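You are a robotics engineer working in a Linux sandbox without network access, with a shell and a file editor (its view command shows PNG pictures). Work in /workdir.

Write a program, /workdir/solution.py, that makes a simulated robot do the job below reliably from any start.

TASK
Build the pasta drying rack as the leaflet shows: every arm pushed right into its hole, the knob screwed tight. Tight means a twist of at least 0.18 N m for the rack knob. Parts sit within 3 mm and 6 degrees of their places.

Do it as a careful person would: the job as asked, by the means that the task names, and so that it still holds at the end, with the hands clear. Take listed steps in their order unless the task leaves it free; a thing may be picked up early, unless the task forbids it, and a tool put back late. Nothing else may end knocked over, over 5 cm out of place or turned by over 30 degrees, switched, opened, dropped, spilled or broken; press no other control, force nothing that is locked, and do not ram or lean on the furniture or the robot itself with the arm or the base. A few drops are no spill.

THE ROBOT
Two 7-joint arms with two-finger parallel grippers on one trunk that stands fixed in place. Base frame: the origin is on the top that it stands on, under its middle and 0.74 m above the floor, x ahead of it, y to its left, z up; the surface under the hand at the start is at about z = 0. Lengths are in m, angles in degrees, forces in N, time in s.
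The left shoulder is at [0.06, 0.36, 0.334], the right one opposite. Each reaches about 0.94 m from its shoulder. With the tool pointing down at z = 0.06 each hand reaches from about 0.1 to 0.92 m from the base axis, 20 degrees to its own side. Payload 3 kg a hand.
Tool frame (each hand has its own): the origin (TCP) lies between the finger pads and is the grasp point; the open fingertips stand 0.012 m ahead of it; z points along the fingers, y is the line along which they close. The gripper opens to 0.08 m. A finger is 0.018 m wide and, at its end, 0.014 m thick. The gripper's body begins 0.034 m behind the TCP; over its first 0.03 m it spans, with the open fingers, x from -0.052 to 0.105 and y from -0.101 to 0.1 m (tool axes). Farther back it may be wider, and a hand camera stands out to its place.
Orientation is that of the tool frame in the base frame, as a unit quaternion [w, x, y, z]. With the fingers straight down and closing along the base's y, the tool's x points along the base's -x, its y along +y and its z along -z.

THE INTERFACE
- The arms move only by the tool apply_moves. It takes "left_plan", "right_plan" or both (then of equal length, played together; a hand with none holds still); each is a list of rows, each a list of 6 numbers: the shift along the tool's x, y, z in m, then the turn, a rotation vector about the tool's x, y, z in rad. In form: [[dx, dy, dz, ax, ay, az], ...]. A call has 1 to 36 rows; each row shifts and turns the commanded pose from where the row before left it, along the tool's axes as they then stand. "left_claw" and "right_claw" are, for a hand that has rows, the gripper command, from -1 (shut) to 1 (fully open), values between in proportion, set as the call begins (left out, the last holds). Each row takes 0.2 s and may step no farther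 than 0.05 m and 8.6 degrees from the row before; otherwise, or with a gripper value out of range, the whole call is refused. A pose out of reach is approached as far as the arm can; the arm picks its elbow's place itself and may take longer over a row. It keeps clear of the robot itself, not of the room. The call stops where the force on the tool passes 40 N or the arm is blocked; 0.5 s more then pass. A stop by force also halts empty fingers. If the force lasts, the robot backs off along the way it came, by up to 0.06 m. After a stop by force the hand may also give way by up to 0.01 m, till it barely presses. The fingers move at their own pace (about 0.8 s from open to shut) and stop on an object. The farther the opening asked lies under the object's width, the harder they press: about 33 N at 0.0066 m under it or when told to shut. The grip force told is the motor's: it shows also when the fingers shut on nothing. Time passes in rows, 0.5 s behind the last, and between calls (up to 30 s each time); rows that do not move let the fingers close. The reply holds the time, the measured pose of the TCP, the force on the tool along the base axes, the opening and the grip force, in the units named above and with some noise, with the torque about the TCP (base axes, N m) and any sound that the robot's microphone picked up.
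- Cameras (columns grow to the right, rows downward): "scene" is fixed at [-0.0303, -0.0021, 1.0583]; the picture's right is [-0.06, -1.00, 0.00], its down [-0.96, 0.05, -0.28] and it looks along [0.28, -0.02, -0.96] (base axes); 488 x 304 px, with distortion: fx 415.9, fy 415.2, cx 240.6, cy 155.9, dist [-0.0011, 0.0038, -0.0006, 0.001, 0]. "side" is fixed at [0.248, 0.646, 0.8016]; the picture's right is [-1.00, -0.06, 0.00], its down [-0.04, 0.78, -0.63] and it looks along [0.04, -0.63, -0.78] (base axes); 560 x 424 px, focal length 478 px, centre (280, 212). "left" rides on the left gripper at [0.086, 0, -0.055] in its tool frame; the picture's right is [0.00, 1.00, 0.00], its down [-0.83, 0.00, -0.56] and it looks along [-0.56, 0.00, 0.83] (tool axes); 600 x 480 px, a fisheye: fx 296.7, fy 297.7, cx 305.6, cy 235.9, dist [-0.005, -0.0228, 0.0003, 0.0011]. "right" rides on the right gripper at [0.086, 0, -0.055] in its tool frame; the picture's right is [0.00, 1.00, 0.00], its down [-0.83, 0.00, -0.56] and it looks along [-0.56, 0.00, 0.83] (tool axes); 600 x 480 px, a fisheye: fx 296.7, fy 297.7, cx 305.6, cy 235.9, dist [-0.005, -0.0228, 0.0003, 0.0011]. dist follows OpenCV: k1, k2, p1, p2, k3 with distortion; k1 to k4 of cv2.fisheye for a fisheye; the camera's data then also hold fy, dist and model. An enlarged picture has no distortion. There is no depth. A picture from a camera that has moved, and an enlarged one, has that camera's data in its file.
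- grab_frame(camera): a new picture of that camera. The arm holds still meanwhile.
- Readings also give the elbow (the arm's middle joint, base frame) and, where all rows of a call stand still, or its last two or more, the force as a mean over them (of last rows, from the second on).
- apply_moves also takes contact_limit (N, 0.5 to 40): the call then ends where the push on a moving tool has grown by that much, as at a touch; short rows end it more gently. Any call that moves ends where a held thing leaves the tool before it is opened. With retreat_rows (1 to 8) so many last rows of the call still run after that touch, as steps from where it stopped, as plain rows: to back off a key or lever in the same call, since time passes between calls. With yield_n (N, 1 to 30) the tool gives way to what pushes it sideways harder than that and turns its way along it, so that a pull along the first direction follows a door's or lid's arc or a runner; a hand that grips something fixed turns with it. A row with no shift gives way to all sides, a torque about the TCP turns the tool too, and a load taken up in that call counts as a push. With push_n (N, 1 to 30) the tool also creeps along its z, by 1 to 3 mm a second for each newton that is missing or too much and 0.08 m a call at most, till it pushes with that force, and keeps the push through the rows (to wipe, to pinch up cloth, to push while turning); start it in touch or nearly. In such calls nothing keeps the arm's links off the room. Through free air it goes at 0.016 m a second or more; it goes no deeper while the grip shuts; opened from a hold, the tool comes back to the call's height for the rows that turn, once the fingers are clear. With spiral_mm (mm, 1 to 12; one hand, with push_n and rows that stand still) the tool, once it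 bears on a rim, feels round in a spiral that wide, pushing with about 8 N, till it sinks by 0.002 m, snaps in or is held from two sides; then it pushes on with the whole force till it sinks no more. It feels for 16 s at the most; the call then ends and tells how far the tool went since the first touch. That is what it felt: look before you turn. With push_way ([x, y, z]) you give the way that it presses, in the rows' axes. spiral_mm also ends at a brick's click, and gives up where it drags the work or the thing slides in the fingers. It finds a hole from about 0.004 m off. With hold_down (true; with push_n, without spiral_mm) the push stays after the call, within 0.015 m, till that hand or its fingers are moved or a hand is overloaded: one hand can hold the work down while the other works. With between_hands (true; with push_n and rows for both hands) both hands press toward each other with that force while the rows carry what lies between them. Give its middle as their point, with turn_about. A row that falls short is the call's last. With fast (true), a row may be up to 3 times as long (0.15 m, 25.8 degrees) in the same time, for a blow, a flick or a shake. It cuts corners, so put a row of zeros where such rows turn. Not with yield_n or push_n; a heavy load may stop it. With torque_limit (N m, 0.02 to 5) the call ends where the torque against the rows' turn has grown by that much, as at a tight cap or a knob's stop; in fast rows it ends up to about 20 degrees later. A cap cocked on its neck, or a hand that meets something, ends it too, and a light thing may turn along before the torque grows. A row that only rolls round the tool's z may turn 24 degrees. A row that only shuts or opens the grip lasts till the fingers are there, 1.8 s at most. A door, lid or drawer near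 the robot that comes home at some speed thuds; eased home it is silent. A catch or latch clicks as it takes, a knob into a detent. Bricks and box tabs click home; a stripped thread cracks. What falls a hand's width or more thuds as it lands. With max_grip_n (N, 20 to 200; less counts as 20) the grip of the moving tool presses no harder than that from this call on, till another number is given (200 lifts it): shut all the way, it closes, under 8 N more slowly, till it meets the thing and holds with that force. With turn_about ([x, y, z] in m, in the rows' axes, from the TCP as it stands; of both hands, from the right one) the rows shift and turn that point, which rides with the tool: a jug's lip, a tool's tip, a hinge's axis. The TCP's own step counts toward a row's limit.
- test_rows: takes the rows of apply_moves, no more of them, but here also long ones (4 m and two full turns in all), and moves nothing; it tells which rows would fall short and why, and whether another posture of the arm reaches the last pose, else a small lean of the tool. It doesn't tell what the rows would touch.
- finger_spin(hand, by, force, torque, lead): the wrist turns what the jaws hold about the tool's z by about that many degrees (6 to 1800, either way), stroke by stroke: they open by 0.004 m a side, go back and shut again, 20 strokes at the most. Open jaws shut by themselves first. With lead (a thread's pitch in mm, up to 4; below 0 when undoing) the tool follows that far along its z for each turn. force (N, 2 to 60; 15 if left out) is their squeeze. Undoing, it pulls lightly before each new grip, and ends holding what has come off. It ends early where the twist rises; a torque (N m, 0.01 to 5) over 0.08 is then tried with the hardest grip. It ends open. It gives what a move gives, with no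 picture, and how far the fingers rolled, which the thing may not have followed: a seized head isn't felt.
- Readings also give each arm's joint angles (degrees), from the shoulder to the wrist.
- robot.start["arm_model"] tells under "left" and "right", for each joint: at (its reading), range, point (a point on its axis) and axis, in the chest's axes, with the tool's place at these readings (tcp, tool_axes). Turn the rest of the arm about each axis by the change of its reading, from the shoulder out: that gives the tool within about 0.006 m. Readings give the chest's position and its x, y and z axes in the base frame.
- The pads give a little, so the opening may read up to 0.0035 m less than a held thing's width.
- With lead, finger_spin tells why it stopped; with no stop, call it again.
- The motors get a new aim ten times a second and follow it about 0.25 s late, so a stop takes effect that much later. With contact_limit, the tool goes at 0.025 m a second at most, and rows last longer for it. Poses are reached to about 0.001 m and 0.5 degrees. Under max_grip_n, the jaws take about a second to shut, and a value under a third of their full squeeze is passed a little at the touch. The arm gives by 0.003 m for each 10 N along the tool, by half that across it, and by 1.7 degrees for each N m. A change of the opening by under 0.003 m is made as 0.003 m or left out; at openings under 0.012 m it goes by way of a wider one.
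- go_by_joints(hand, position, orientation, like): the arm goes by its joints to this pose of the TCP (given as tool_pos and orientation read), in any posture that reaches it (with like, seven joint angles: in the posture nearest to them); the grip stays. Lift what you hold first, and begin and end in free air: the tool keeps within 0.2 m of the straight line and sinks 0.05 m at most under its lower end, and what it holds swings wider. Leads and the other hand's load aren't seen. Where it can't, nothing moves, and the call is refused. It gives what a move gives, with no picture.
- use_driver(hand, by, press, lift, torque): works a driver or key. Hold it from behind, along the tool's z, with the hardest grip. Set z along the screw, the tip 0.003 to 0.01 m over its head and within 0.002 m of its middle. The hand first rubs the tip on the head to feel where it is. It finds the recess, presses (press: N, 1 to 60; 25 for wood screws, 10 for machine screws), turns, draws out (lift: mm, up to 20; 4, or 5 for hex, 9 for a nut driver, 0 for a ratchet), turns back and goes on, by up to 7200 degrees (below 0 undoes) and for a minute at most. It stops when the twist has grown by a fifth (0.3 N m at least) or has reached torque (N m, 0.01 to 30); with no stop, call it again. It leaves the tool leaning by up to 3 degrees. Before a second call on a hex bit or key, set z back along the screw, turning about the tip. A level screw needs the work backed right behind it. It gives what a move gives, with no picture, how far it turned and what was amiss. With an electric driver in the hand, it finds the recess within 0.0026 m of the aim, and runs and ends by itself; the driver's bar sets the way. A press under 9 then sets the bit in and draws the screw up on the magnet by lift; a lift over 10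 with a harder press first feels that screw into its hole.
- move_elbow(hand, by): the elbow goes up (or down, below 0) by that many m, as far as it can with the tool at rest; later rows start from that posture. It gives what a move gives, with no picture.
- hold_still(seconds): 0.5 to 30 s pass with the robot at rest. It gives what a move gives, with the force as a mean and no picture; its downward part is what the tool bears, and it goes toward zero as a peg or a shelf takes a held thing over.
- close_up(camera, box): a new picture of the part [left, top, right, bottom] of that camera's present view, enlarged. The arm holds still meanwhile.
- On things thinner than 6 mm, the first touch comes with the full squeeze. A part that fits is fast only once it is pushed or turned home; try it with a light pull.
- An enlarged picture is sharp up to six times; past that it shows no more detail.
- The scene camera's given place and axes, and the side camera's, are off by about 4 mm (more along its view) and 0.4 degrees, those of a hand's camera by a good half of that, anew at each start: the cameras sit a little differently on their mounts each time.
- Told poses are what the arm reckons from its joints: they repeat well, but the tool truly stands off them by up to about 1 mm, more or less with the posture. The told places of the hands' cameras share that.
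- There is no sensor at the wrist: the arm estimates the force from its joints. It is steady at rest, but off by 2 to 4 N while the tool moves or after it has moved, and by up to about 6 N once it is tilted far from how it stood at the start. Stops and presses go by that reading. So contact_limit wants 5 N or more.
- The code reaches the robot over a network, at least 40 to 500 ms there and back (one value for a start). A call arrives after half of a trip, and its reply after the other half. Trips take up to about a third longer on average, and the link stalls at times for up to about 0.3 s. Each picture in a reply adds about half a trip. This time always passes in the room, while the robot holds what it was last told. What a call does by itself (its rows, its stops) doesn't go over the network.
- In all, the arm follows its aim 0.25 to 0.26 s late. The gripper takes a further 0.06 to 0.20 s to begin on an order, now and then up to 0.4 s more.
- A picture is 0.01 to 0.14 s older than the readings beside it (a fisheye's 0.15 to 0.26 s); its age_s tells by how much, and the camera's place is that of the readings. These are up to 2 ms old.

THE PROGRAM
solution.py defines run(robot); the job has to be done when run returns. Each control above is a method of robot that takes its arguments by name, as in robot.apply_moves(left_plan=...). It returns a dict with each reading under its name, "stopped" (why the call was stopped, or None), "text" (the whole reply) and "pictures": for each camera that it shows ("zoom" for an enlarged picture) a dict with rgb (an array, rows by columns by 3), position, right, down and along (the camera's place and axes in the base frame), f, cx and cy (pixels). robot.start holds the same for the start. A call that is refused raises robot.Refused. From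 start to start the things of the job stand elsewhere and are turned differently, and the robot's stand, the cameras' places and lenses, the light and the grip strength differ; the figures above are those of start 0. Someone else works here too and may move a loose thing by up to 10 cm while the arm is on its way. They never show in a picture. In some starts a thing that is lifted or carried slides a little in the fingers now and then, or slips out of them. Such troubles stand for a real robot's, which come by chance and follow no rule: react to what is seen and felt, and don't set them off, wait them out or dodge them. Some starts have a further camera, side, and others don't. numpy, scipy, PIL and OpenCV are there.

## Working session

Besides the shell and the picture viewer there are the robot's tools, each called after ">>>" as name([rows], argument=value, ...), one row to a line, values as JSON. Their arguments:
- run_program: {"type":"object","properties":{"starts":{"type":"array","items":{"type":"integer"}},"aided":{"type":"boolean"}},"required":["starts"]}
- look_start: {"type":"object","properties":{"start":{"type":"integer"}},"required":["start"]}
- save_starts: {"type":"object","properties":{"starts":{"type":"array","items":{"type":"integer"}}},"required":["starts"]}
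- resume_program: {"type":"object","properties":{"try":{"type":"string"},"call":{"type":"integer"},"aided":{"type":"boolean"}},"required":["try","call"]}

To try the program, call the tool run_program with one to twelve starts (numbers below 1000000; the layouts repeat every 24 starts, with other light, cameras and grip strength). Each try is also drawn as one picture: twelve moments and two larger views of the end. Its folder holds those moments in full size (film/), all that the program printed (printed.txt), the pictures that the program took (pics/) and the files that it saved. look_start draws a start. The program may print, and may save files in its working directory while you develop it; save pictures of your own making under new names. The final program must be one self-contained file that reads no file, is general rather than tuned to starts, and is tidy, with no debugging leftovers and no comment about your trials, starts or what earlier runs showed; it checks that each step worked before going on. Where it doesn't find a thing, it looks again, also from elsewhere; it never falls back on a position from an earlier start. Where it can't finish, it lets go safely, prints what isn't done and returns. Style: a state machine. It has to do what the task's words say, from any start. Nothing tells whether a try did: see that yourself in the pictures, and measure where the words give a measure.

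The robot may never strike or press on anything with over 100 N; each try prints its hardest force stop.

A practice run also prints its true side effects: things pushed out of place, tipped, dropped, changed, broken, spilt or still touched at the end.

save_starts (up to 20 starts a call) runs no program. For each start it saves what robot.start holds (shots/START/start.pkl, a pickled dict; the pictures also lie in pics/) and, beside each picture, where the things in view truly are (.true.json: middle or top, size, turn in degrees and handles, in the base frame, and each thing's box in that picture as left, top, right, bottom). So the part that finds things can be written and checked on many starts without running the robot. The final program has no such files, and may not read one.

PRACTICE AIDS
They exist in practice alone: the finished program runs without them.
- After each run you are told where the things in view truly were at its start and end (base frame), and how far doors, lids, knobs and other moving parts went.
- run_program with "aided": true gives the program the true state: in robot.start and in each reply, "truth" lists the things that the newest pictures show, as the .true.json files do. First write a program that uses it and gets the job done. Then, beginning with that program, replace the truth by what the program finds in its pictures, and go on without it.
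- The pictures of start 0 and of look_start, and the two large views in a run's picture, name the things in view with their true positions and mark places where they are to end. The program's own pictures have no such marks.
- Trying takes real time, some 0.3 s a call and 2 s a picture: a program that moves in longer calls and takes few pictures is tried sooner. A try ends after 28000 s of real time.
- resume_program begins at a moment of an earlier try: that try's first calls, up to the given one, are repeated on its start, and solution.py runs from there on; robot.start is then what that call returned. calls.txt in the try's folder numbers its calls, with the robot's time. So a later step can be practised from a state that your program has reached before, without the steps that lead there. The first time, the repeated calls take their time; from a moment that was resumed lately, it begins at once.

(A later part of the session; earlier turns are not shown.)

```bash
cd /workdir && cat src/90_job.py
```

```text
# ---------------------------------------------------------------- the job

# Where a hole is tried for, upward and sideways from where it is seen.
TRIAL_OFFSETS = 0.0025 * np.array([(0, 0, 0), (0, 0, 0), (1, 0, 0), (-1, 0, 0), (0, 1, 0), (0, -1, 0)])


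class State(Enum):
    SURVEY = auto()
    FIND_STAND = auto()
    CALIBRATE = auto()
    SEARCH = auto()
    MOVE_STAND = auto()
    CHOOSE = auto()
    PICK = auto()
    SET_DOWN = auto()
    THREAD = auto()
    INSERT = auto()
    PUSH = auto()
    SCREW = auto()
    TIGHTEN = auto()
    INSPECT = auto()
    RECOVER = auto()
    FINISH = auto()
    END = auto()


class Job:
    """The state machine: each state is the method of its name, which returns the next state."""

    def __init__(self, robot):
        self.body, self.state = Body(robot), State.SURVEY
        self.bench = self.worker = self.gauge = self.chooser = self.errand = self.trouble = self.clue = None
        self.calibrated = self.sited = False
        self.inspected = True
        self.setbacks, self.choices = Counter(), Counter()  # by the number of parts that the rack then lacked
        self.pushes = Counter()  # by hole
        self.fallen = set()  # the kinds of part that may lie anyhow

    def run(self):
        while self.state is not State.END:
            try:
                self.state = getattr(self, self.state.name.lower())()
            except (Setback, self.body.robot.Refused) as trouble:
                self.trouble, self.state = trouble, State.RECOVER

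    def survey(self):
        """Lifts both hands over the table and sees where its edges, the walls and the leaflet are."""
        body = self.body
        for hand, side in zip(HANDS, (1, -1)):
            here = body.pose(hand)
            body.glide(hand, here.shifted(max(0, SAFE_HEIGHT - here.p[2]) * UP))
            body.glide(hand, pointing_down((0.38, 0.36 * side, 0.42), 0), settle=2)
        pictures = [body.look(hand) for hand in HANDS]
        self.bench = Bench(Room(pictures))
        for picture in pictures:
            self.bench.note_ground(picture)
        self.worker = Worker(body, self.bench)
        self.gauge, self.chooser = Gauge(self.worker), Chooser(self.worker)
        return State.FIND_STAND

    def find_stand(self):
        """Seeks the stand's base with the cameras as they are, and then from over one place after another."""
        worker, rack = self.worker, self.bench.rack
        rack.pose, self.calibrated, self.sited = None, False, False
        overheads = (worker.hand for spot in self.bench.lookouts() if worker.hover(spot))
        for camera in chain(HANDS, ["scene"], overheads):
            rack.pose = self.gauge.spot_stand(camera)
            if rack.pose:
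                return State.CHOOSE
        raise StandLost("the stand is not to be seen")

    def calibrate(self):
        """Looks at the stand from three sides with each hand, to correct its camera and to see how the post is turned."""
        worker, rack, fits = self.worker, self.bench.rack, []
        for hand in HANDS:
            toward = bearing(rack.pose.p - self.body.arms[hand].shoulder)
            for turn in np.radians([-60, 0, 60]):
                views = stand_views(rack, toward + turn + np.radians([0, -20, 20, -40, 40]))
                worker.travel(worker.plan(hand, views, self.bench.solids()))
                fits.append(self.gauge.fit_stand(ROUND_STAND, (0.007, 0.007, 0.005, 0.005, 0.005, 0)))
            self.body.correction[hand] *= mount_error(fits[-3:])
        self.gauge.stand_bearing(fits)
        self.gauge.stand()
        self.calibrated = True
        return State.CHOOSE

    def search(self):
        """Looks over the table, from the clue outward, till no part is missing."""
        bench, clue = self.bench, self.clue
        spots, self.clue = bench.lookouts(), None
        if clue is None:
            clue = bench.rack.pose.p
        else:
            bench.doubt(clue)
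            self.look_over(flat(clue))
        spot = clue
        while spots and bench.missing():
            spot = spots.pop(np.argmin([np.linalg.norm(other - clue) + np.linalg.norm(other - spot) / 2 for other in spots]))
            self.look_over(spot)
        if bench.missing():
            self.fallen.update(bench.missing())
            raise Setback(f"no {bench.missing()[0].name} is to be found")
        return State.CHOOSE

    def look_over(self, spot):
        """Notes the parts and the bare ground round a spot."""
        worker, bench = self.worker, self.bench
        if worker.hover(spot):
            picture = worker.look(spot + ring(0.2, 0, 16)[0])
            picture.blockers += POLE + bench.rack.solids()
            bench.note_ground(picture)
            for part in find_parts(picture, bench.room, USUAL_RESTS):
                if part.kind not in self.fallen:
                    bench.note(part)
            for kind in self.fallen.intersection(bench.missing()):
                confirmed = filter(None, map(self.gauge.close_look, find_fallen(picture, bench, kind)[:4]))
                for part in sorted(confirmed, key=lambda part: -part.quality):
                    if kind in bench.missing():
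                        bench.note(part)

    def move_stand(self):
        """Lifts the stand by its post to a place near by, if the hands couldn't reach round it where it is."""
        worker, rack = self.worker, self.bench.rack
        site = self.chooser.better_site()
        if site:
            higher = max(0, rack.stack_top(rack.height) + 0.0135 - POST.grip_height) * UP
            ways = [grasp(Part(POST, rack.pose), end_grip(POST, spin, 0).shifted(higher)) for spin in np.arange(4) * np.pi / 2]
            reach = worker.plan_either(ways, self.bench.solids(bare=True))
            worker.travel(reach, POST.opening)
            worker.take(Part(POST, self.gauge.stand()), reach.way)
            here, hold = worker.tool, reach.way.grip.inverse()
            self.body.glide(worker.hand, here.shifted(0.012 * UP), pace=0.004)
            self.body.glide(worker.hand, (site * hold).shifted(0.012 * UP), pace=0.008)
            self.body.glide(worker.hand, site * hold, pace=0.002, settle=2)
            worker.release()
            rack.pose = Pose(flat(worker.tool.p), site.R)
            worker.exits = [worker.tool.shifted(0.1 * UP)]
            worker.leave()
            self.gauge.stand()
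        self.sited = True
        return State.CHOOSE

    def choose(self):
        """Sees to what is not known or not right yet, and then picks the next step of the leaflet."""
        bench, rack = self.bench, self.bench.rack
        self.choices[len(rack.needs())] += 1
        for wanted, state in ((self.choices[len(rack.needs())] > 6 * PATIENCE, State.FINISH),
                              (rack.pose is None, State.FIND_STAND),
                              (self.worker.held, State.SET_DOWN),
                              (not self.calibrated, State.CALIBRATE),
                              (not self.inspected, State.INSPECT),
                              (any(self.pushes[hole] < 3 for hole in rack.proud), State.PUSH),
                              (self.clue is not None or bench.missing(), State.SEARCH),
                              (not self.sited, State.MOVE_STAND),
                              (not rack.needs(), State.FINISH if rack.tight else State.TIGHTEN)):
            if wanted:
                return state
        self.errand = self.chooser.next_errand()
        if not self.errand:
            nearest = bench.loose(ARM if rack.open_holes() else STACK[rack.height])[0]
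            bench.parts.remove(nearest)
            self.sited = False
            raise Setback(f"the next {nearest.kind.name} can't be reached", nearest.pose.p)
        return State.PICK

    def pick(self):
        """Looks at the part once more from close by, takes it and lifts it."""
        worker, part, way = self.worker, self.errand.part, self.errand.reach.way
        kind, expected = part.kind, way.goal * way.grip
        worker.travel(self.errand.reach, kind.opening)
        spread = (0.004, 0.003, 0.004, 0.02, 0.03, 0) if kind is ARM else (0.003, 0.003, 0.004, 0.1, 0.1, 0)
        fit = self.gauge.fit(Part(kind, expected), spread, self.gauge.hiding(), kind.rough)
        part.pose = fit.pose
        distance, angle = expected.gap(fit.pose)
        if fit.quality > 0.45 and (distance > 0.012 or angle > 0.2):
            return State.CHOOSE
        self.bench.parts.remove(part)
        if fit.quality <= 0.45:
            raise Setback(f"the {kind.name} is not where it was", expected.p)
        worker.take(part, way)
        worker.leave(pace=0.015)
        self.gauge.grip()
        return self.errand.then

    def set_down(self):
        """Puts the held part on a bare spot, as nearly upright as its grip allows."""
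        worker, kind = self.worker, self.worker.held.kind
        reach = self.chooser.setting_down(worker.hand, worker.held)
        worker.travel(reach)
        goal = reach.way.goal
        worker.exits = reach.way.poses()
        worker.move(goal.shifted(0.018 * UP))
        worker.feel(goal.shifted(-0.012 * UP))
        part = Part(kind, worker.tool * worker.held.pose, 0.0, handy=True)
        worker.release()
        worker.leave()
        if part.tilt < 0.15:
            self.bench.note(part)
        else:
            self.clue = part.pose.p
        return State.CHOOSE

    def over_post(self):
        """Brings the held part just over the stud, and returns its way down."""
        worker = self.worker
        worker.travel(self.chooser.threading(worker.hand, worker.held.pose))
        self.gauge.stand()
        way = min(threadings(self.bench.rack, self.gauge.grip()), key=lambda way: worker.tool.gap(way.goal)[1])
        worker.exits = way.poses()[::-1]
        worker.aim(worker.exits[0])
        return way

    def thread(self):
        """Lowers a hub or a spacer onto the post, lets it slide to its seat and sees that it is there."""
        worker, rack = self.worker, self.bench.rack
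        kind, way = worker.held.kind, self.over_post()
        if not worker.work_in(way.goal):
            raise StandLost(f"the {kind.name} doesn't go onto the post")
        worker.release()
        worker.leave()
        if not self.gauge.on_post(rack.seat(rack.height)):
            raise Mishap(f"the {kind.name} is not on its seat", rack.pose.p)
        rack.height += 1
        return State.CHOOSE

    def insert(self):
        """Brings the held arm before its hole, pushes it in till the rack pushes back, and sees that it stays."""
        worker, gauge, rack, hole = self.worker, self.gauge, self.bench.rack, self.errand.hole
        reach = self.chooser.insertion(worker.hand, hole, [(worker.held.pose, 0)])
        worker.travel(reach)
        view, above, before = reach.way.leads
        hub = gauge.hub(hole[0])
        seat = rack.arm(hole).shifted((hub.p - rack.arm(hole).p)[2] * UP)
        worker.move((seat * worker.held.pose.inverse()).shifted(above), settle=1)
        for aside in TRIAL_OFFSETS @ seat.R.T:
            goal = seat.shifted(aside) * gauge.grip().inverse()
            worker.exits = [goal.shifted(before), goal.shifted(above)]
            worker.aim(goal.shifted(before))
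            if self.enter(hole, hub, aside):
                break
            worker.move(goal.shifted(before), pace=0.002)
        else:
            raise Setback("the arm doesn't find its hole")
        worker.press(goal, -seat.z)
        worker.release()
        worker.exits = [goal.shifted(0.04 * UP), goal.shifted(view)]
        worker.leave()
        gauge.hub(hole[0])
        if not gauge.arm(hole):
            raise Mishap("the arm is not in its hole", seat.p)
        return State.CHOOSE

    def enter(self, hole, hub, aside):
        """Puts the held arm's tip into the hole, and tells whether it went in rather than pushed the rack away."""
        worker, rack, level = self.worker, self.bench.rack, hole[0]
        inward, free = -rack.arm(hole).z, worker.force
        hub = self.gauge.peep(level, hub)
        way = rack.arm(hole, hub)((HOLE_DEPTH - ARM.half) * UP) - (worker.tool * worker.held.pose)(-ARM.half * UP)
        worker.wriggle(way - (way @ inward) * inward + aside, (way @ inward + 0.006) * inward)
        return (free - worker.force) @ inward < 3.5 and (self.gauge.peep(level, hub).p - hub.p) @ inward < 0.0025

    def push(self):
        """Pushes an arm that stands proud of its seat home, with shut fingers on its end."""
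        worker, rack = self.worker, self.bench.rack
        hole = min(rack.proud, key=self.pushes.__getitem__)
        self.pushes[hole] += 1
        self.look_at_arms([hole])
        if home := rack.proud.get(hole):
            reach = worker.plan_either(pushings(home), self.bench.solids(leave_out=hole))
            worker.travel(reach, 0.0)
            worker.exits = reach.way.poses()[::-1]
            worker.move(worker.exits[0])
            worker.press(reach.way.goal, -home.z)
            worker.move(worker.exits[0], pace=0.002)
            self.look_at_arms([hole])
        return State.CHOOSE

    def screw(self):
        """Sets the knob on the stud and gives it its first turns."""
        worker = self.worker
        way = self.over_post()
        worker.feel(way.goal, 6)
        if abs((worker.tool * worker.held.pose).p[2] - KNOB.half - STUD_TOP) > 0.004:
            raise Setback("the knob doesn't meet the stud")
        worker.spin(720)
        self.bench.rack.height += 1
        return State.TIGHTEN

    def tighten(self):
        """Turns the knob till it is down on the hub and has stood the full twist twice."""
        worker, rack, level = self.worker, self.bench.rack, len(STACK) - 1
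        reach = worker.plan_either(round_grasps(Part(KNOB, rack.seat(level)), [0]), self.bench.solids(leave_out=level))
        worker.travel(reach, KNOB.opening)
        self.gauge.hub(level - 1)
        worker.exits, stops = reach.way.poses(), 0
        for _ in range(8):
            knob = self.gauge.knob()
            if knob is None:
                rack.height -= 1
                raise Mishap("the knob is not on the stud", rack.pose.p)
            if stops >= 2 and knob.p[2] < rack.seat(level).p[2] + 0.002:
                rack.tight, self.inspected = True, False
                return State.CHOOSE
            worker.aim(Pose(knob.p + KNOB.grip_height * UP, axes(-UP, worker.tool.x)))
            stops = stops + 1 if worker.spin(1800) else 0
        raise Setback("the knob doesn't get tight")

    def inspect(self):
        """Looks at the rack from all round, and notes what is truly on it."""
        worker, gauge, rack = self.worker, self.gauge, self.bench.rack
        if rack.height < len(STACK) - 1 and not rack.open_holes():
            worker.travel(worker.plan_either(stand_views(rack, np.arange(8) * np.pi / 4), self.bench.solids()))
            gauge.stand()
            if gauge.on_post(rack.seat(rack.height)):
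                rack.height += 1
            elif perched := gauge.on_post(rack.pose * Pose((POST_TOP + STACK[rack.height].half) * UP)):
                self.bench.note(Part(STACK[rack.height], perched, handy=True))
        for number in range(4):
            self.look_at_arms([hole for hole in rack.holes(rack.height) if hole[1] == number])
        self.inspected = True
        return State.CHOOSE

    def look_at_arms(self, holes):
        """Sees from above how the arms sit in these holes; one that doesn't show is sought from either side."""
        worker, gauge, rack = self.worker, self.gauge, self.bench.rack
        for aside in (0, 0.6, -0.6):
            if holes:
                worker.travel(worker.plan_either(arm_views(rack, holes, aside), self.bench.solids()), 0.08)
                gauge.hub(rack.holes(rack.height)[-1][0])
                holes = [hole for hole in holes if not gauge.arm(hole) and hole in rack.filled]
        rack.filled -= set(holes)

    def recover(self):
        """Gets the hand clear after a setback and decides how to go on."""
        if not self.worker:
            return State.FINISH
        worker, rack, trouble = self.worker, self.bench.rack, self.trouble
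        stage = len(rack.needs())
        self.setbacks[stage] += 1
        if self.setbacks[stage] > PATIENCE:
            return State.FINISH
        worker.shun()
        worker.leave()
        if getattr(trouble, "clue", None) is not None:
            self.clue = trouble.clue
        if isinstance(trouble, Mishap) and self.errand:
            self.fallen |= set() if worker.held else {self.errand.part.kind}
            self.inspected &= bool(rack.pose) and np.linalg.norm(flat(worker.tool.p - rack.pose.p)) > 0.3
        if isinstance(trouble, StandLost):
            return State.FIND_STAND
        return self.errand.then if worker.held and self.setbacks[stage] % 2 else State.CHOOSE

    def finish(self):
        """Puts down what is still held, takes the hands clear and tells what isn't done."""
        if self.worker:
            with suppress(Setback, self.body.robot.Refused):
                if self.worker.held:
                    self.set_down()
            with suppress(Setback, self.body.robot.Refused):
                self.worker.stand_back()
        faults = self.bench.rack.faults() if self.bench else ["nothing is built"]
        print(f"Not done: {'; '.join(faults)} ({self.trouble})." if faults else "The rack is built.")
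        return State.END


def run(robot):
    Job(robot).run()
```

```bash
cd /workdir && cat src/46_kit.py src/52_plan.py src/54_bench.py
```

```text
# ---------------------------------------------------------------- the kit


class Kind:
    """A kind of part: its shape, the height along its axis where it is best gripped, and its side holes' twist."""

    def __init__(self, name, shape, grip_height=0.0, twist=None):
        self.name, self.shape, self.grip_height, self.twist = name, shape, grip_height, twist
        self.rough = shape if twist is None else PLAIN_HUB
        self.radius, self.half = shape.radius, shape.top
        self.opening = min(2 * self.radius + 0.016, 0.08)


PLAIN_HUB = hub_shape()
GREEN, WHITE, RED = HUBS = [Kind(f"{colour} hub", hub_shape(twist), 0.009, twist) for colour, twist in
                            (("green", 0.0), ("white", np.radians(30)), ("red", np.radians(60)))]
SPACER = Kind("spacer", spacer_shape(), 0.011)
KNOB = Kind("knob", knob_shape(), 0.008)
ARM, ARM_FROM_TIP = Kind("arm", dowel_shape()), dowel_shape(DOWEL_LENGTH / 2)
STAND, ROUND_STAND = stand_shape(), stand_shape(post=False)
POST = Kind("stand", Shape([[(0, 0.2), (POST_SIDE / 2, 0.2), (POST_SIDE / 2, POST_TOP), (0, POST_TOP)]]), 0.262)
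STACK = [GREEN, SPACER, WHITE, SPACER, RED, KNOB]
SEATED = HUB_RADIUS - HOLE_DEPTH + DOWEL_LENGTH / 2


class Part:
    """A part and where it is; its z is its axis."""

    def __init__(self, kind, pose, quality=1.0, handy=False):
        self.kind, self.pose, self.quality = kind, pose, quality
        self.handy = handy  # whether it is known to lie where it can be taken when its turn comes

    def solids(self):
        if self.kind is ARM:
            reach = (ARM.half - 0.003) * self.pose.z
            return Obstacles(rods=[(self.pose.p - reach, self.pose.p + reach, ARM.radius)])
        return Obstacles(drums=[(self.pose, self.kind.radius, self.kind.half)])

    def spheres(self):
        """Spheres (x, y, z, radius) that cover the part."""
        kind = self.kind
        if kind is ARM:
            points, radius = np.linspace(-1, 1, 13)[:, None] * (kind.half - 0.004) * UP, 0.0075
        else:
            radius = min(kind.half, 0.011)
            points = np.vstack([ring(kind.radius - radius, z, 6)[0] for z in {radius - kind.half, kind.half - radius}])
        return np.column_stack([self.pose(points), np.full(len(points), radius)])

    def extent(self, margin=0.0):
        """Points that span the part."""
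        spheres = self.spheres()
        return np.vstack([ball(sphere[:3], sphere[3] + margin) for sphere in spheres])

    def overlaps(self, other):
        """Whether the two are at one place as seen from above; arms may lie across each other."""
        if self.kind is other.kind is ARM and abs(self.pose.z @ other.pose.z) < 0.98:
            return False
        spheres = self.spheres()
        points = spheres[:, :3] + (other.pose.p[2] - self.pose.p[2]) * UP
        return bool((other.solids().distance(points) < spheres[:, 3] - 0.004).any())

    @property
    def tilt(self):
        return between(self.pose.z, UP)


class Rack:
    """The stand with so many parts of the stack on its post, and the holes (level, number) that have their arms."""

    def __init__(self, pose, height=0, filled=()):
        self.pose, self.height, self.filled = pose, height, set(filled)
        self.bearing = 0.0  # of the post's sides, as last seen
        self.proud = {}  # by hole, the pose to which an arm has yet to be pushed
        self.tight = False

    @staticmethod
    def stack_top(count):
        return SEAT_HEIGHT + sum(2 * kind.half for kind in STACK[:count])

    def seat(self, level):
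        return self.pose * Pose((self.stack_top(level) + STACK[level].half) * UP)

    def arm(self, hole, hub=None):
        """The pose of the arm in a hole, its z outward, with the hub at its seat or where it was seen."""
        level, number = hole
        outward = heading(STACK[level].twist + number * np.pi / 2)
        return (hub or self.seat(level)) * Pose(SEATED * outward, axes(outward, UP))

    def holes(self, below=len(STACK)):
        return [(level, number) for level in range(below) if STACK[level] in HUBS for number in range(4)]

    def open_holes(self):
        return [hole for hole in self.holes(self.height) if hole not in self.filled]

    def before(self, level):
        """The rack as it will be when that level is to go on."""
        return Rack(self.pose, level, self.holes(level))

    def extent(self):
        """Points that span the stand."""
        return self.pose(np.vstack([ring(BASE_RADIUS + 0.012, BASE_HEIGHT / 2, 12)[0], ball(STUD_TOP * UP, 0.012)]))

    def needs(self):
        return STACK[self.height:] + [ARM] * (len(self.holes()) - len(self.filled))

    def faults(self):
        """What keeps the rack from being finished, in words."""
        lacking = [f"{count} x {name} not fitted" for name, count in Counter(kind.name for kind in self.needs()).items()]
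        return lacking + ["an arm is not right in"] * bool(self.proud) + ["the knob is not tight"] * (not self.tight)

    def solids(self, bare=False, leave_out=None):
        """The rack's solids, or all the space where it may be; bare leaves out the stand itself."""
        pose, solids = self.pose, Obstacles()
        if pose is None:
            return Obstacles(boxes=[(Pose((0.4, 0, 0)), np.array([0.23, 0.6, STUD_TOP]))])
        if not bare:
            solids = Obstacles(rods=[(pose(SEAT_HEIGHT * UP), pose((STUD_TOP - 0.005) * UP), 0.005)], drums=[
                (pose * Pose(BASE_HEIGHT / 2 * UP), BASE_RADIUS, BASE_HEIGHT / 2),
                (pose * Pose(SEAT_HEIGHT / 2 * UP), 0.018, SEAT_HEIGHT / 2)])
        for level in set(range(self.height)) - {leave_out}:
            solids += Part(STACK[level], self.seat(level)).solids()
        for hole in self.filled - {leave_out}:
            solids += Part(ARM, self.arm(hole).shifted(-0.002 * UP)).solids()
        return solids
# ---------------------------------------------------------------- planning approaches


class Way:
    """An approach at a fixed orientation: the tool passes the leads (offsets from the goal) and ends at the goal.

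    Fine holds the spheres of the fingers and their load, which may pass closer to things than the hand's body.
    """

    def __init__(self, goal, leads, fine, cost=0.0, grip=None):
        self.goal, self.leads, self.fine, self.cost, self.grip = goal, leads, fine, cost, grip

    def poses(self):
        return [self.goal.shifted(lead) for lead in self.leads]

    def points(self):
        """Places of the tool from the goal outward."""
        corners = [np.zeros(3)] + self.leads[::-1]
        steps = [np.linspace(a, b, 4)[1:] for a, b in zip(corners, corners[1:])]
        return self.goal.p + np.vstack([corners[0]] + steps)


class Reach:
    """A way that a hand can go, with its posture at the way's beginning; the score tells how easily."""

    def __init__(self, hand, way, posture, score):
        self.hand, self.way, self.posture, self.score = hand, way, posture, score


def best(reaches):
    return max(filter(None, reaches), key=lambda reach: reach.score, default=None)


def ease(gap):
    """The worth of a gap to the obstacles: 1 when it is ample, and below 0 when it is a last resort."""
    return np.interp(gap, (LEAST_GAP, 0.008, 0.03), (-0.6, 0.27, 1))


def plan(hand, space, ways, costs, rng, posture):
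    """The best of the ways for the arm of this space, if it can go any, near the given posture."""
    R, points, cost = np.array([way.goal.R for way in ways]), np.array([way.points() for way in ways]), np.array(costs)

    def gap(solids, spheres):
        centres = points[:, :, None] + np.einsum("nij,nkj->nki", R, spheres[..., :3])[:, None]
        return (solids.distance(centres) - spheres[:, None, :, 3]).min((1, 2))

    arm = space.arm
    body, fine = np.array([arm.hand] * len(ways)), np.array([way.fine for way in ways])
    gaps = np.min([gap(space.obstacles, body), 5 * gap(space.obstacles, fine) + 0.01,
                   guarded(gap(space.other + arm.foot, np.hstack([body, fine])))], axis=0)
    hope = ease(gaps) - cost
    order = [k for k in np.argsort(-hope, kind="stable") if gaps[k] > LEAST_GAP]
    found = None
    for first in range(0, len(order), 16):
        batch = np.repeat(order[first:first + 16], 12 if len(order) > 4 else 40)
        seeds = arm.seeds(points[batch, 0], rng)
        for _ in range(3):
            if found and found.score > hope[order[first]] - 0.15:
                return found
            paths, reached = arm.follow(R[batch], points[batch], seeds)
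            if not reached.any():
                break
            batch, paths = batch[reached], paths[reached]
            clear = np.minimum(gaps[batch], space.clearance(paths[:, ::3].reshape(-1, 7)).reshape(len(batch), -1).min(1))
            score = ease(clear) - cost[batch] - arm.strain(paths).max(1) - 0.03 * np.linalg.norm(paths[:, -1] - posture, axis=1)
            k = np.argmax(np.where(clear > LEAST_GAP, score, -np.inf))
            if clear[k] > LEAST_GAP:
                found = best([found, Reach(hand, ways[batch[k]], paths[k, -1], score[k])])
            parents = np.repeat(np.argsort(-score)[:8], 8)
            batch, seeds = batch[parents], paths[parents, 0] + rng.normal(size=(len(parents), 7)) * 0.3
    return found


def load_spheres(kind, grip):
    """Spheres round the fingers, a little open, and round the part that they hold."""
    return np.vstack([finger_spheres(kind.opening), Part(kind, grip).spheres()])


def end_grip(kind, spin, lean):
    """Where a round part sits in the tool when it is taken from its top, the tool leaning from its axis."""
    height = kind.grip_height if abs(lean) < np.pi / 2 else -0.004
    return pointing_down(height * UP, spin, lean).inverse()


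def side_grip(shift, lean):
    """Where an arm sits in the tool, its z toward the camera, when it is taken that far along it from its middle."""
    return Pose(-shift * np.array([1, 0, 0]) + 0.004 * UP, axes(heading(0), -UP)).turned((0, lean, 0), 0.004 * UP)


def grasp(part, grip, cost=0.0):
    """The way to take a part with this grip."""
    goal = part.pose * grip.inverse()
    return Way(goal, [-0.075 * goal.z], finger_spheres(part.kind.opening), cost, grip)


def round_grasps(part, leans, shortfalls=(0,)):
    """Ways to take a round part from its top; a leaning tool may stop short and take it with the fingertips."""
    return [grasp(part, end_grip(part.kind, spin, lean).shifted(short * UP), 0.7 * abs(lean) + 40 * short)
            for lean in leans for short in shortfalls if not short or lean < -0.5 for spin in np.arange(24) * np.pi / 12]


def turning_grasps(part, lean):
    """Ways to take a part that is on its side or its head, the tool leaning so far from its axis."""
    upward = Part(part.kind, Pose(part.pose.p, axes(part.pose.z, UP + 0.01 * heading(0))))
    ways = [grasp(upward, end_grip(part.kind, spin, lean)) for spin in np.arange(24) * np.pi / 12]
    return [way for way in ways if abs(way.goal.y[2]) < 0.2 and way.goal.z[2] < -0.5]


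def arm_grasps(part, grips):
    """Ways to take a lying arm, from either end, with each (grip, cost); off the ground, with the fingertips."""
    shallower = 0.0035 * (part.pose.p[2] < 0.019) * UP
    return [grasp(Part(ARM, Pose(part.pose.p, axes(end * part.pose.z, UP))), grip.shifted(shallower), cost)
            for end in (-1, 1) for grip, cost in grips]


def arm_grips(shifts, leans):
    """Grips with their costs; the camera can't see the tip of an arm that leans below 0, so that costs more."""
    return [(side_grip(shift, np.radians(lean)), 8 * abs(shift) + max(0.012 * lean, -0.02 * lean))
            for shift in shifts for lean in leans]


ARM_GRIPS = arm_grips((0, -0.018, 0.018), (0, -20, 20))
AWKWARD_ARM_GRIPS = arm_grips((0, -0.03, 0.03, -0.055, 0.055), (0, 20, -20, -35, -50))


def settings(held, spot):
    """Ways to put the held part down on a spot: upright or nearly so, but flat if it is an arm or is held head down."""
    wanted, ways = np.pi / 2 * (held.kind is ARM or held.pose.z[2] > 0), []
    spheres = load_spheres(held.kind, held.pose)
    for lean in np.radians(np.arange(-60, 31, 5)):
        tool = pointing_down(spot, 0, lean)
        miss = abs(Part(held.kind, tool * held.pose).tilt - wanted)
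        if miss < 0.4:
            lowest = (tool(spheres[:, :3])[:, 2] - spheres[:, 3]).min()
            tool = tool.shifted((0.005 - lowest) * UP - flat(tool.R @ held.pose.p))
            goals = [tool.turned(spin * UP, spot) for spin in np.arange(12) * np.pi / 6]
            ways += [Way(goal, [-0.075 * goal.z], finger_spheres(held.kind.opening), 3 * miss) for goal in goals]
    return ways


def sight(goal, target, seen_at):
    """The lead from which the target is seen at this place in the tool frame."""
    return target - goal(seen_at)


def insertions(rack, hole, grips):
    """Ways to bring an arm in front of its hole; they begin above and aside, where the hub is in view."""
    seat, ways = rack.arm(hole), []
    for grip, cost in grips:
        goal = seat * grip.inverse()
        before = (HOLE_DEPTH + 0.004) * seat.z
        for side in (-1, 1):
            leads = [sight(goal, rack.seat(hole[0]).p, (-0.108, side * 0.06, 0.134)), before + 0.04 * UP, before]
            ways.append(Way(goal, leads, load_spheres(ARM, grip), cost, grip))
    return ways


def pushings(arm):
    """Ways to push an arm to this pose, with the side of the shut fingers on its end."""
    ways = []
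    for lean in np.radians([0, 20, 40]):
        for side in (0, np.pi):
            goal = pointing_down(arm(ARM.half * UP), bearing(-arm.z) + side, lean * np.cos(side))
            goal = goal * Pose((0.009 * np.cos(side), 0, -0.005 - 0.007 * lean))
            before = (HOLE_DEPTH + 0.002) * arm.z
            ways.append(Way(goal, [before - 0.06 * goal.z, before], finger_spheres(0), lean / 2))
    return ways


def threadings(rack, grip):
    """Ways to lower the next part of the stack onto the post, as far as the hand can go with it."""
    kind, seat, ways = STACK[rack.height], rack.seat(rack.height), []
    for spin in np.arange(0, 2 * np.pi, np.pi / (2 if kind in HUBS else 12)):
        goal = seat.turned(spin * UP) * grip.inverse()
        goal = goal.shifted(max(0, STUD_TOP - 0.03 - goal.p[2]) * UP)
        above = (STUD_TOP + 0.005 + kind.half - (goal * grip).p[2]) * UP
        view = sight(goal, rack.pose(POST_TOP * UP), 0.09 * UP)
        ways.append(Way(goal, [view, above], finger_spheres(kind.opening), 0.0, grip))
    return ways


def overlooks(spot, solids, rng):
    """Ways to hold the camera well above a spot, looking down at it past the solids."""
    ways, round_about = [], spot + np.vstack([ring(0.05, 0, 6)[0], ring(0.12, 0, 12)[0]])
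    for facing in np.arange(8) * np.pi / 4:
        for back in (-0.12, 0.0, 0.12):
            goal = pointing_down(spot + 0.37 * UP + (0.05 - back) * heading(facing), facing, 2.3 * back - 0.5)
            hidden = solids.blocks(round_about, goal((0.086, 0, -0.055))).mean()
            ways.append(Way(goal, [], finger_spheres(0.08), 2 * abs(back) + 2 * hidden + rng.uniform(0, 0.2)))
    return ways


def stand_views(rack, facings):
    """Ways to hold the hand over the post, its camera turned to one of the facings; the first is preferred."""
    return [Way(pointing_down(rack.pose.p + SAFE_HEIGHT * UP, facing), [], finger_spheres(0.08), abs(wrap(facing - facings[0])) / 2)
            for facing in facings]


def arm_views(rack, holes, aside):
    """Ways to look down on the arms of these holes, best from outside them or so far aside from there."""
    middle = np.mean([rack.arm(hole).p for hole in holes], axis=0)
    inward = bearing(rack.pose.p - middle) + aside
    return [Way(pointing_down(flat(middle) + SAFE_HEIGHT * UP, inward + turn), [], finger_spheres(0.08), abs(turn) / 2)
            for turn in np.radians([0, -30, 30, -60, 60, -90, 90])]
# ---------------------------------------------------------------- what is on the table


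class Bench:
    """What is known of the table: the room, the rack, the loose parts, and where the ground is bare."""

    PITCH = 0.004

    def __init__(self, room):
        self.room, self.rack, self.parts = room, Rack(None), []
        self.grid = level_grid((0.08, room.right), (room.front, room.left), self.PITCH, 0.004)
        self.bare = np.zeros(self.grid.shape[:2], bool)

    def solids(self, rack=None, leave_out=None, bare=False):
        """Everything in the way, but for one loose part or one place on the rack."""
        return self.room.solids + (rack or self.rack).solids(bare, leave_out) + self.clutter(leave_out)

    def clutter(self, leave_out=None):
        return sum((part.solids() for part in self.parts if part is not leave_out), Obstacles())

    def loose(self, kind):
        """The loose parts of a kind, the nearest to the rack first."""
        parts = [part for part in self.parts if part.kind is kind]
        return sorted(parts, key=lambda part: np.linalg.norm(part.pose.p - self.rack.pose.p))

    def missing(self):
        """The kinds of part of which fewer are known than the rack still needs."""
        return [kind for kind, count in Counter(self.rack.needs()).items() if len(self.loose(kind)) < count]

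    def note(self, part):
        """Takes a found part in, unless a better one is known at its place."""
        rivals = [other for other in self.parts if part.overlaps(other)]
        if all(other.quality < part.quality for other in rivals):
            self.parts = [other for other in self.parts if other not in rivals] + [part]

    def doubt(self, spot):
        """Lets any new find take the place of the parts round a spot, as they may have been knocked."""
        for part in self.parts:
            if np.linalg.norm(flat(part.pose.p - spot)) < 0.12:
                part.quality = 0.0

    def note_ground(self, picture):
        """Marks where the picture shows an even colour, and so neither a thing nor the edge of a mat."""
        seen = picture.shows(self.grid.reshape(-1, 3)).reshape(self.bare.shape)
        seen = cv2.erode(seen.astype(np.uint8), np.ones((5, 5))) > 0
        tone = warmth(sample(smooth(picture.rgb.astype(np.float32), 2), picture.project(self.grid)))
        even = cv2.morphologyEx(tone, cv2.MORPH_GRADIENT, np.ones((3, 3))) < 0.2
        self.bare[seen] = even[seen]

    def free_spots(self, radius, vacated=Obstacles()):
        """Places with bare ground this far round them; the ground under a thing that will be moved counts as bare."""
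        free = self.bare | (vacated.distance(self.grid) < 0.012)
        _, marks, sizes, _ = cv2.connectedComponentsWithStats((~free).astype(np.uint8))
        specks = sizes[marks, cv2.CC_STAT_AREA] < 60
        free = (free | specks) & self.room.holds(self.grid)
        for part in self.parts:
            free &= part.solids().distance(self.grid * (1, 1, 0) + part.pose.p[2] * UP) > 0.005
        room = cv2.distanceTransform(np.pad(free, 1).astype(np.uint8), cv2.DIST_L2, 5)[1:-1, 1:-1] * self.PITCH
        return self.grid[::4, ::4][room[::4, ::4] > radius] * (1, 1, 0)

    def lookouts(self):
        """Places over which to look, so that all the table is seen."""
        spots = level_grid((0.1, self.room.right + 0.15), (self.room.front - 0.1, self.room.left), 0.19, 0.02)
        return list(spots.reshape(-1, 3))
```

```bash
cd /workdir && cat src/60_worker.py src/65_gauge.py
```

```text
# ---------------------------------------------------------------- moving

PARKED = np.radians([-22, -72, 0, 144, 0, 110, -22])
HEADROOM = Obstacles(planes=[(UP, 0.05)])


class Worker:
    """Moves one hand at a time among the things on the bench."""

    def __init__(self, body, bench):
        self.body, self.bench = body, bench
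        self.rng = np.random.default_rng(0)
        self.hand = HANDS[0]
        self.held = None  # the part in that hand, with its pose in the tool frame
        self.exits = []  # the poses that lead from a tight place back to free air
        self.reach, self.snags = None, []  # the last reach, and those that ended in a setback

    @property
    def tool(self):
        return self.body.pose(self.hand)

    @property
    def force(self):
        return self.body.force(self.hand)

    def other_arm(self, hand, parked):
        other = other_hand(hand)
        centres, radii = self.body.arms[other].spheres(PARKED if parked else self.body.joints(other), finger_spheres(0.08))
        return Obstacles(rods=[(c, c, r) for c, r in zip(centres[0], radii)])

    def plan(self, hand, ways, solids):
        """The best of the ways for a hand; those that have failed before count as hard."""
        posture = self.body.joints(hand) if hand == self.hand else PARKED
        snags = [snag.way.goal for snag in self.snags if snag.hand == hand]
        costs = [way.cost + 0.6 * sum(np.dot(way.goal.gap(snag), (100, 3)) < 1 for snag in snags) for way in ways]
        space = Space(self.body.arms[hand], solids, self.other_arm(hand, True))
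        return ways and plan(hand, space, ways, costs, self.rng, posture)

    def plan_either(self, ways, solids):
        """Plans for the hand that is at work, and for the other as well if that one is free to rest and has it hard."""
        reach = self.plan(self.hand, ways, solids)
        if self.held or (reach and reach.score > 0.5):
            return reach
        return best([reach, self.plan(other_hand(self.hand), ways, solids)])

    def shun(self):
        self.snags += filter(None, [self.reach])
        self.reach = None

    def travel(self, reach, opening=None):
        """Takes the hand to the beginning of its way, with the other arm parked."""
        if not reach:
            raise Setback("out of reach")
        self.leave()
        self.reach = reach
        self.park(other_hand(reach.hand))
        self.hand = reach.hand
        beginning = (reach.way.poses() + [reach.way.goal])[0]
        self._route(self.hand, reach.posture, beginning)
        self.move(beginning, settle=2, opening=opening)

    def hover(self, spot):
        """Takes a camera over a spot of the table, and tells whether that could be done."""
        bench = self.bench
        standing = sum((arm.foot for arm in self.body.arms.values()), POLE + bench.rack.solids())
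        near_table = bench.room.holds(spot + ring(0.08, 0, 8)[0]).any()
        reach = near_table and self.plan_either(overlooks(spot, standing, self.rng), bench.solids())
        if reach:
            self.travel(reach)
        return bool(reach)

    def leave(self, **options):
        """Goes back to free air."""
        exits, self.exits = self.exits, []
        for pose in exits:
            self.body.glide(self.hand, pose, settle=2 * (pose is exits[-1]), **options)
        self.check()

    def park(self, hand):
        if np.abs(self.body.joints(hand) - PARKED).max() > 0.2:
            self._route(hand, PARKED, self.body.arms[hand].forward(PARKED))

    def stand_back(self):
        self.leave()
        self.park(other_hand(self.hand))
        self.park(self.hand)

    def _route(self, hand, goal, pose):
        arm, here = self.body.arms[hand], self.body.joints(hand)
        riding = finger_spheres(self.body.opening(hand))
        if self.held and hand == self.hand:
            riding = np.vstack([riding, self.held.spheres()])
        space = Space(arm, self.bench.solids() + HEADROOM, self.other_arm(hand, False), riding)
        route = next(filter(None, (space.route(here, goal, self.rng, gap) for gap in (0.02, 0.01, LEAST_GAP))), None)
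        if route is None:
            raise Setback("no free path")
        for corner in route:
            count = int(np.abs((corner - here) / [1, 1, 1, 1, 1.5, 1.5, 2.6]).max()) + 1
            for q in np.linspace(here, corner, count + 1)[1:]:
                self._swing(hand, here, q, pose if np.allclose(q, goal) else arm.forward(q))
                here = q

    def _swing(self, hand, start, end, pose, halvings=2):
        """Goes by the joints; what the robot refuses is tried in halves, and at last in a straight line."""
        try:
            self.check(self.body.swing(hand, end, pose))
        except self.body.robot.Refused:
            if not halvings:
                return self.check(self.body.glide(hand, pose))
            middle = (start + end) / 2
            self._swing(hand, start, middle, self.body.arms[hand].forward(middle), halvings - 1)
            self._swing(hand, middle, end, pose, halvings - 1)

    def check(self, stopped=None):
        """Raises if the held part is gone or the move was stopped."""
        if self.held and not self.grips(self.held.kind):
            name, self.held = self.held.kind.name, None
            raise Mishap(f"the {name} slipped out", self.tool.p)
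        if stopped:
            raise Mishap(stopped)

    def grips(self, kind):
        return -0.0055 < self.body.opening(self.hand) - 2 * kind.radius < 0.003

    def move(self, pose, **options):
        """Goes straight through free air."""
        for _ in range(2):
            self.check(self.body.glide(self.hand, pose, **options))
            distance, angle = self.tool.gap(pose)
            if distance < 0.003 and angle < 0.04:
                return
        raise Setback("the arm fell short")

    def aim(self, pose):
        """Goes to a pose as exactly as the arm can."""
        self.move(pose, settle=1)
        if self.tool.gap(pose)[0] > 0.0005:
            self.move(pose, settle=1)

    def feel(self, pose, limit=7):
        """Goes slowly toward a pose till it touches something, and tells how much of the way is left."""
        way = unit(pose.p - self.tool.p)
        self.body.glide(self.hand, pose, pace=0.003, contact_limit=limit)
        self.check()
        return float((pose.p - self.tool.p) @ way)

    def grope(self, way):
        """Presses lightly along the way and circles ever wider; tells whether the held part dropped in."""
        start, across = self.tool.p, axes(way, self.tool.y)
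        self.body.nudge(self.hand, [0.0025 * way])
        for radius in (0.001, 0.0015, 0.002, 0.0025):
            circle = ring(radius, 0, 12)[0] @ across.T
            self.check(self.body.nudge(self.hand, [*circle, circle[0], np.zeros(3)]))
            if (self.tool.p - start) @ way > 0.0015:
                return True
        self.body.nudge(self.hand, [-0.0025 * way])
        return False

    def work_in(self, goal):
        """Feels its way to a pose, past the rims that the held part catches on; tells whether it got there."""
        way = unit(goal.p - self.tool.p)
        for _ in range(4):
            if self.feel(goal) < 0.0025:
                return True
            if not self.grope(way):
                return False
            goal = self.tool.shifted(((goal.p - self.tool.p) @ way) * way)
        return False

    def wriggle(self, aside, ahead):
        """Steps aside and goes ahead in a narrow helix, so that a tip that grazes a rim slips past it."""
        circles = np.tile(ring(0.0006, 0, 7)[0], (2, 1)) @ axes(ahead, self.tool.y).T
        helix = circles + np.linspace(0, 1, len(circles))[:, None] * ahead
        self.check(self.body.nudge(self.hand, aside + np.array([np.zeros(3), *helix, ahead, ahead])))

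    def press(self, goal, way):
        """Goes slowly to a pose, and on along the way in tiny steps till something pushes back."""
        free = self.force
        self.move(goal.shifted(-0.0005 * way), pace=0.003, settle=2)
        for _ in range(5):
            if (free - self.force) @ way > 3.5:
                break
            self.check(self.body.nudge(self.hand, [0.0007 * way] * 2))

    def take(self, part, way):
        """Goes down round a part with the grip of this way, and shuts the fingers on it."""
        kind, goal = part.kind, part.pose * way.grip.inverse()
        self.exits = [goal.shifted(way.leads[0])]
        self.move(goal.shifted(-0.035 * goal.z))
        if all(self.feel(goal) > 0.0035 for _ in range(2)):
            raise Setback(f"the hand met something at the {kind.name}", part.pose.p)
        self.body.jaws(self.hand, 0.0)
        if not self.grips(kind):
            self.body.jaws(self.hand, kind.opening)
            raise Setback(f"the fingers missed the {kind.name}", part.pose.p)
        self.held = Part(kind, self.tool.inverse() * part.pose)

    def release(self):
        self.body.jaws(self.hand, self.held.kind.opening)
        self.held = None

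    def spin(self, degrees):
        """Screws the knob on by so much, ending with open fingers; tells whether it stood the full twist."""
        stopped = self.body.spin(self.hand, degrees)
        self.held, self.exits = None, [self.tool.shifted(0.07 * UP)]
        return "torque asked for" in (stopped or "")

    def look(self, points=None):
        return self.body.look(self.hand, points)
# ---------------------------------------------------------------- measuring


class Gauge:
    """Measures things with the camera of the hand that is at work, and keeps what is known of the rack up to date."""

    def __init__(self, worker):
        self.worker, self.rack = worker, worker.bench.rack

    def hiding(self, leave_out=None, bare=False):
        """The rack and the held part, as they may block the view."""
        solids, held = self.rack.solids(bare, leave_out), self.worker.held
        return solids + Part(held.kind, self.worker.tool * held.pose).solids() if held else solids

    def fit(self, part, spread, others, shape=None):
        """Fits a part that is about where it is thought to be; the spread is along its own axes."""
        picture = self.worker.look(part.extent(0.004 + 2 * max(spread[:3])))
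        return Fit([picture], shape or part.kind.shape, part.pose, spread, part.pose.R, others).search()

    def close_look(self, part):
        """The part as an enlarged picture shows it, with its ends told apart, if that bears it out."""
        kind, picture = part.kind, self.worker.look(part.extent(0.012))
        swing = 0.003 / max(kind.radius, kind.half)
        fits = [Fit([picture], kind.rough, pose, (0.003, 0.003, 0.004, swing, swing, 0), pose.R, self.hiding()).search()
                for pose in (part.pose, part.pose.turned(np.pi * part.pose.x))]
        # From below a part shows only some of the edges that it shows from above, so that view has to fit far better.
        fit = max(fits, key=lambda fit: fit.quality * (0.76 if fit.pose.z[2] < -0.8 else 1))
        return Part(kind, fit.pose, fit.quality) if fit.quality > 0.7 and kind_by_colour(picture, kind, fit.pose) is kind else None

    def grip(self):
        """Sees how the held part sits in the fingers, which leave it free only to slide and to swivel between them."""
        held, tool = self.worker.held, self.worker.tool
        kind, part = held.kind, Part(held.kind, tool * held.pose)
        picture, fits = self.worker.look(part.extent(0.008)), []
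        swivel_shows = kind is not ARM or picture.shows(part.pose([-ARM.half * UP]))[0]
        for slide, swivel in ((0.002, 0.05 * swivel_shows), (0.008, 0.2)):
            fits.append(Fit([picture], kind.rough, part.pose, (slide, 0.0006, slide, 0.01, swivel, 0.01), tool.R).search())
            if fits[-1].quality > 0.6:
                break
        fit = max(fits, key=lambda fit: fit.quality)
        if fit.quality < 0.42:
            raise Setback(f"the {kind.name} can't be made out in the fingers")
        if kind in HUBS and part.tilt < UPRIGHT:
            pose = spun(fit.pose, best_spin([fit], kind.shape))
            fit = Fit([picture], kind.shape, pose, (0.0005, 0.0005, 0.0005, 0.01, 0.01, 0.04), pose.R).refine()
        held.pose = tool.inverse() * fit.pose
        return held.pose

    def spot_stand(self, camera):
        """Where the stand is, roughly, if this camera shows it."""
        body = self.worker.body
        for _, guess in Overhead(body.look(camera), self.worker.bench.room, 0.003).guesses(ROUND_STAND, [Pose()], 2):
            picture, built = body.look(camera, Rack(guess).extent()), Rack(guess, self.rack.height)
            fit = Fit([picture], ROUND_STAND, guess, (0.006, 0.006, 0.004, 0.003, 0.003, 0), others=built.solids(True)).search()
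            if fit.quality > 0.5:
                return Pose(flat(fit.pose.p), rot(self.rack.bearing * UP))
        return None

    def fit_stand(self, shape, spread):
        """Fits the stand to a picture of the whole of it and one of its stud."""
        rack, look = self.rack, self.worker.look
        pictures = [look(rack.extent()), look(ball(rack.pose((POST_TOP - 0.008) * UP), 0.028))]
        fit = Fit(pictures, shape, rack.pose, spread, others=self.hiding(bare=True)).search()
        if fit.quality < 0.5:
            raise StandLost("the stand is not where it was")
        return fit

    def stand(self):
        """Sees where the stand is, to a fraction of a millimetre."""
        pose = self.fit_stand(STAND, (0.003, 0.003, 0.0005, 0.001, 0.001, 0)).pose
        self.rack.pose = Pose(pose.p, axes(UP, pose.x)).shifted(POST_TOP * flat(pose.z))
        return self.rack.pose

    def stand_bearing(self, fits):
        """Finds how the stand is turned, by its post while that shows and else by its top hub."""
        rack, shape = self.rack, STAND
        if RED in STACK[:rack.height]:
            level, shape = STACK.index(RED), RED.shape
            seats = [Rack(fit.pose).seat(level) for fit in fits]
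            fits = [Fit(fit.pictures, RED.rough, seat, (0.001, 0.001, 0.001, 0.02, 0.02, 0), others=self.hiding(level)).search()
                    for fit, seat in zip(fits, seats)]
        rack.bearing += wrap(square_bearing(fits, shape) - rack.bearing, np.pi / 2)
        rack.pose = spun(rack.pose, rack.bearing)

    def on_post(self, pose):
        """Where the next part of the stack is, if it is on the post at about this pose."""
        kind = STACK[self.rack.height]
        fit = self.fit(Part(kind, pose), (0.001, 0.001, 0.002, 0.02, 0.02, 0), self.hiding(), kind.rough)
        return fit.pose if fit.quality > 0.5 and abs(fit.pose.p[2] - pose.p[2]) < 0.003 else None

    def hub(self, level):
        """Sees where a hub on the post is, and with it the rack, which a push may have shifted."""
        seat = self.rack.seat(level)
        fit = self.fit(Part(STACK[level], seat), (0.002, 0.002, 0.0007, 0.02, 0.02, 0.04), self.hiding(level))
        if fit.quality < 0.45:
            raise StandLost("the rack is not where it was")
        self.rack.pose = self.rack.pose.shifted(flat(fit.pose.p - seat.p))
        return fit.pose

    def peep(self, level, hub):
        """Sees a hub through the gap between the fingers; where too little of it shows, it is taken to have stayed."""
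        fit = self.fit(Part(STACK[level], hub), (0.003, 0.003, 0.0004, 0.003, 0.003, 0.03), self.hiding(level))
        return fit.pose if fit.quality > 0.5 and fit.seen > 0.12 else hub

    def arm(self, hole):
        """Tells whether a hole has an arm in it; if so, notes that, and whether it stands proud of its seat."""
        rack, seat = self.rack, self.rack.arm(hole)
        picture = self.worker.look(Part(ARM, seat).extent(0.02))
        rack.proud.pop(hole, None)
        tip = (seat * Pose(-ARM.half * UP)).turned(-DROOP * seat.y)
        for out in (0.001, 0.009):
            fit = Fit([picture], ARM_FROM_TIP, tip.shifted(out * tip.z), (0.001, 0.001, 0.004, 0.04, 0.025, 0),
                      tip.R, self.hiding(hole)).search()
            if fit.quality > 0.5 and fit.seen > 0.5:
                play = out + fit.offset()[2]
                rack.filled.add(hole)
                if play > MOST_PLAY:
                    rack.proud[hole] = fit.pose * Pose((ARM.half - play) * UP)
                return True
        return False

    def knob(self):
        """Where the knob is on the stud, if it is there."""
        level = STACK.index(KNOB)
        guess = self.rack.seat(level).shifted(0.003 * UP)
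        fit = self.fit(Part(KNOB, guess), (0.0007, 0.0007, 0.004, 0.02, 0.02, 0), self.hiding(level))
        return fit.pose if fit.quality > 0.45 else None
```

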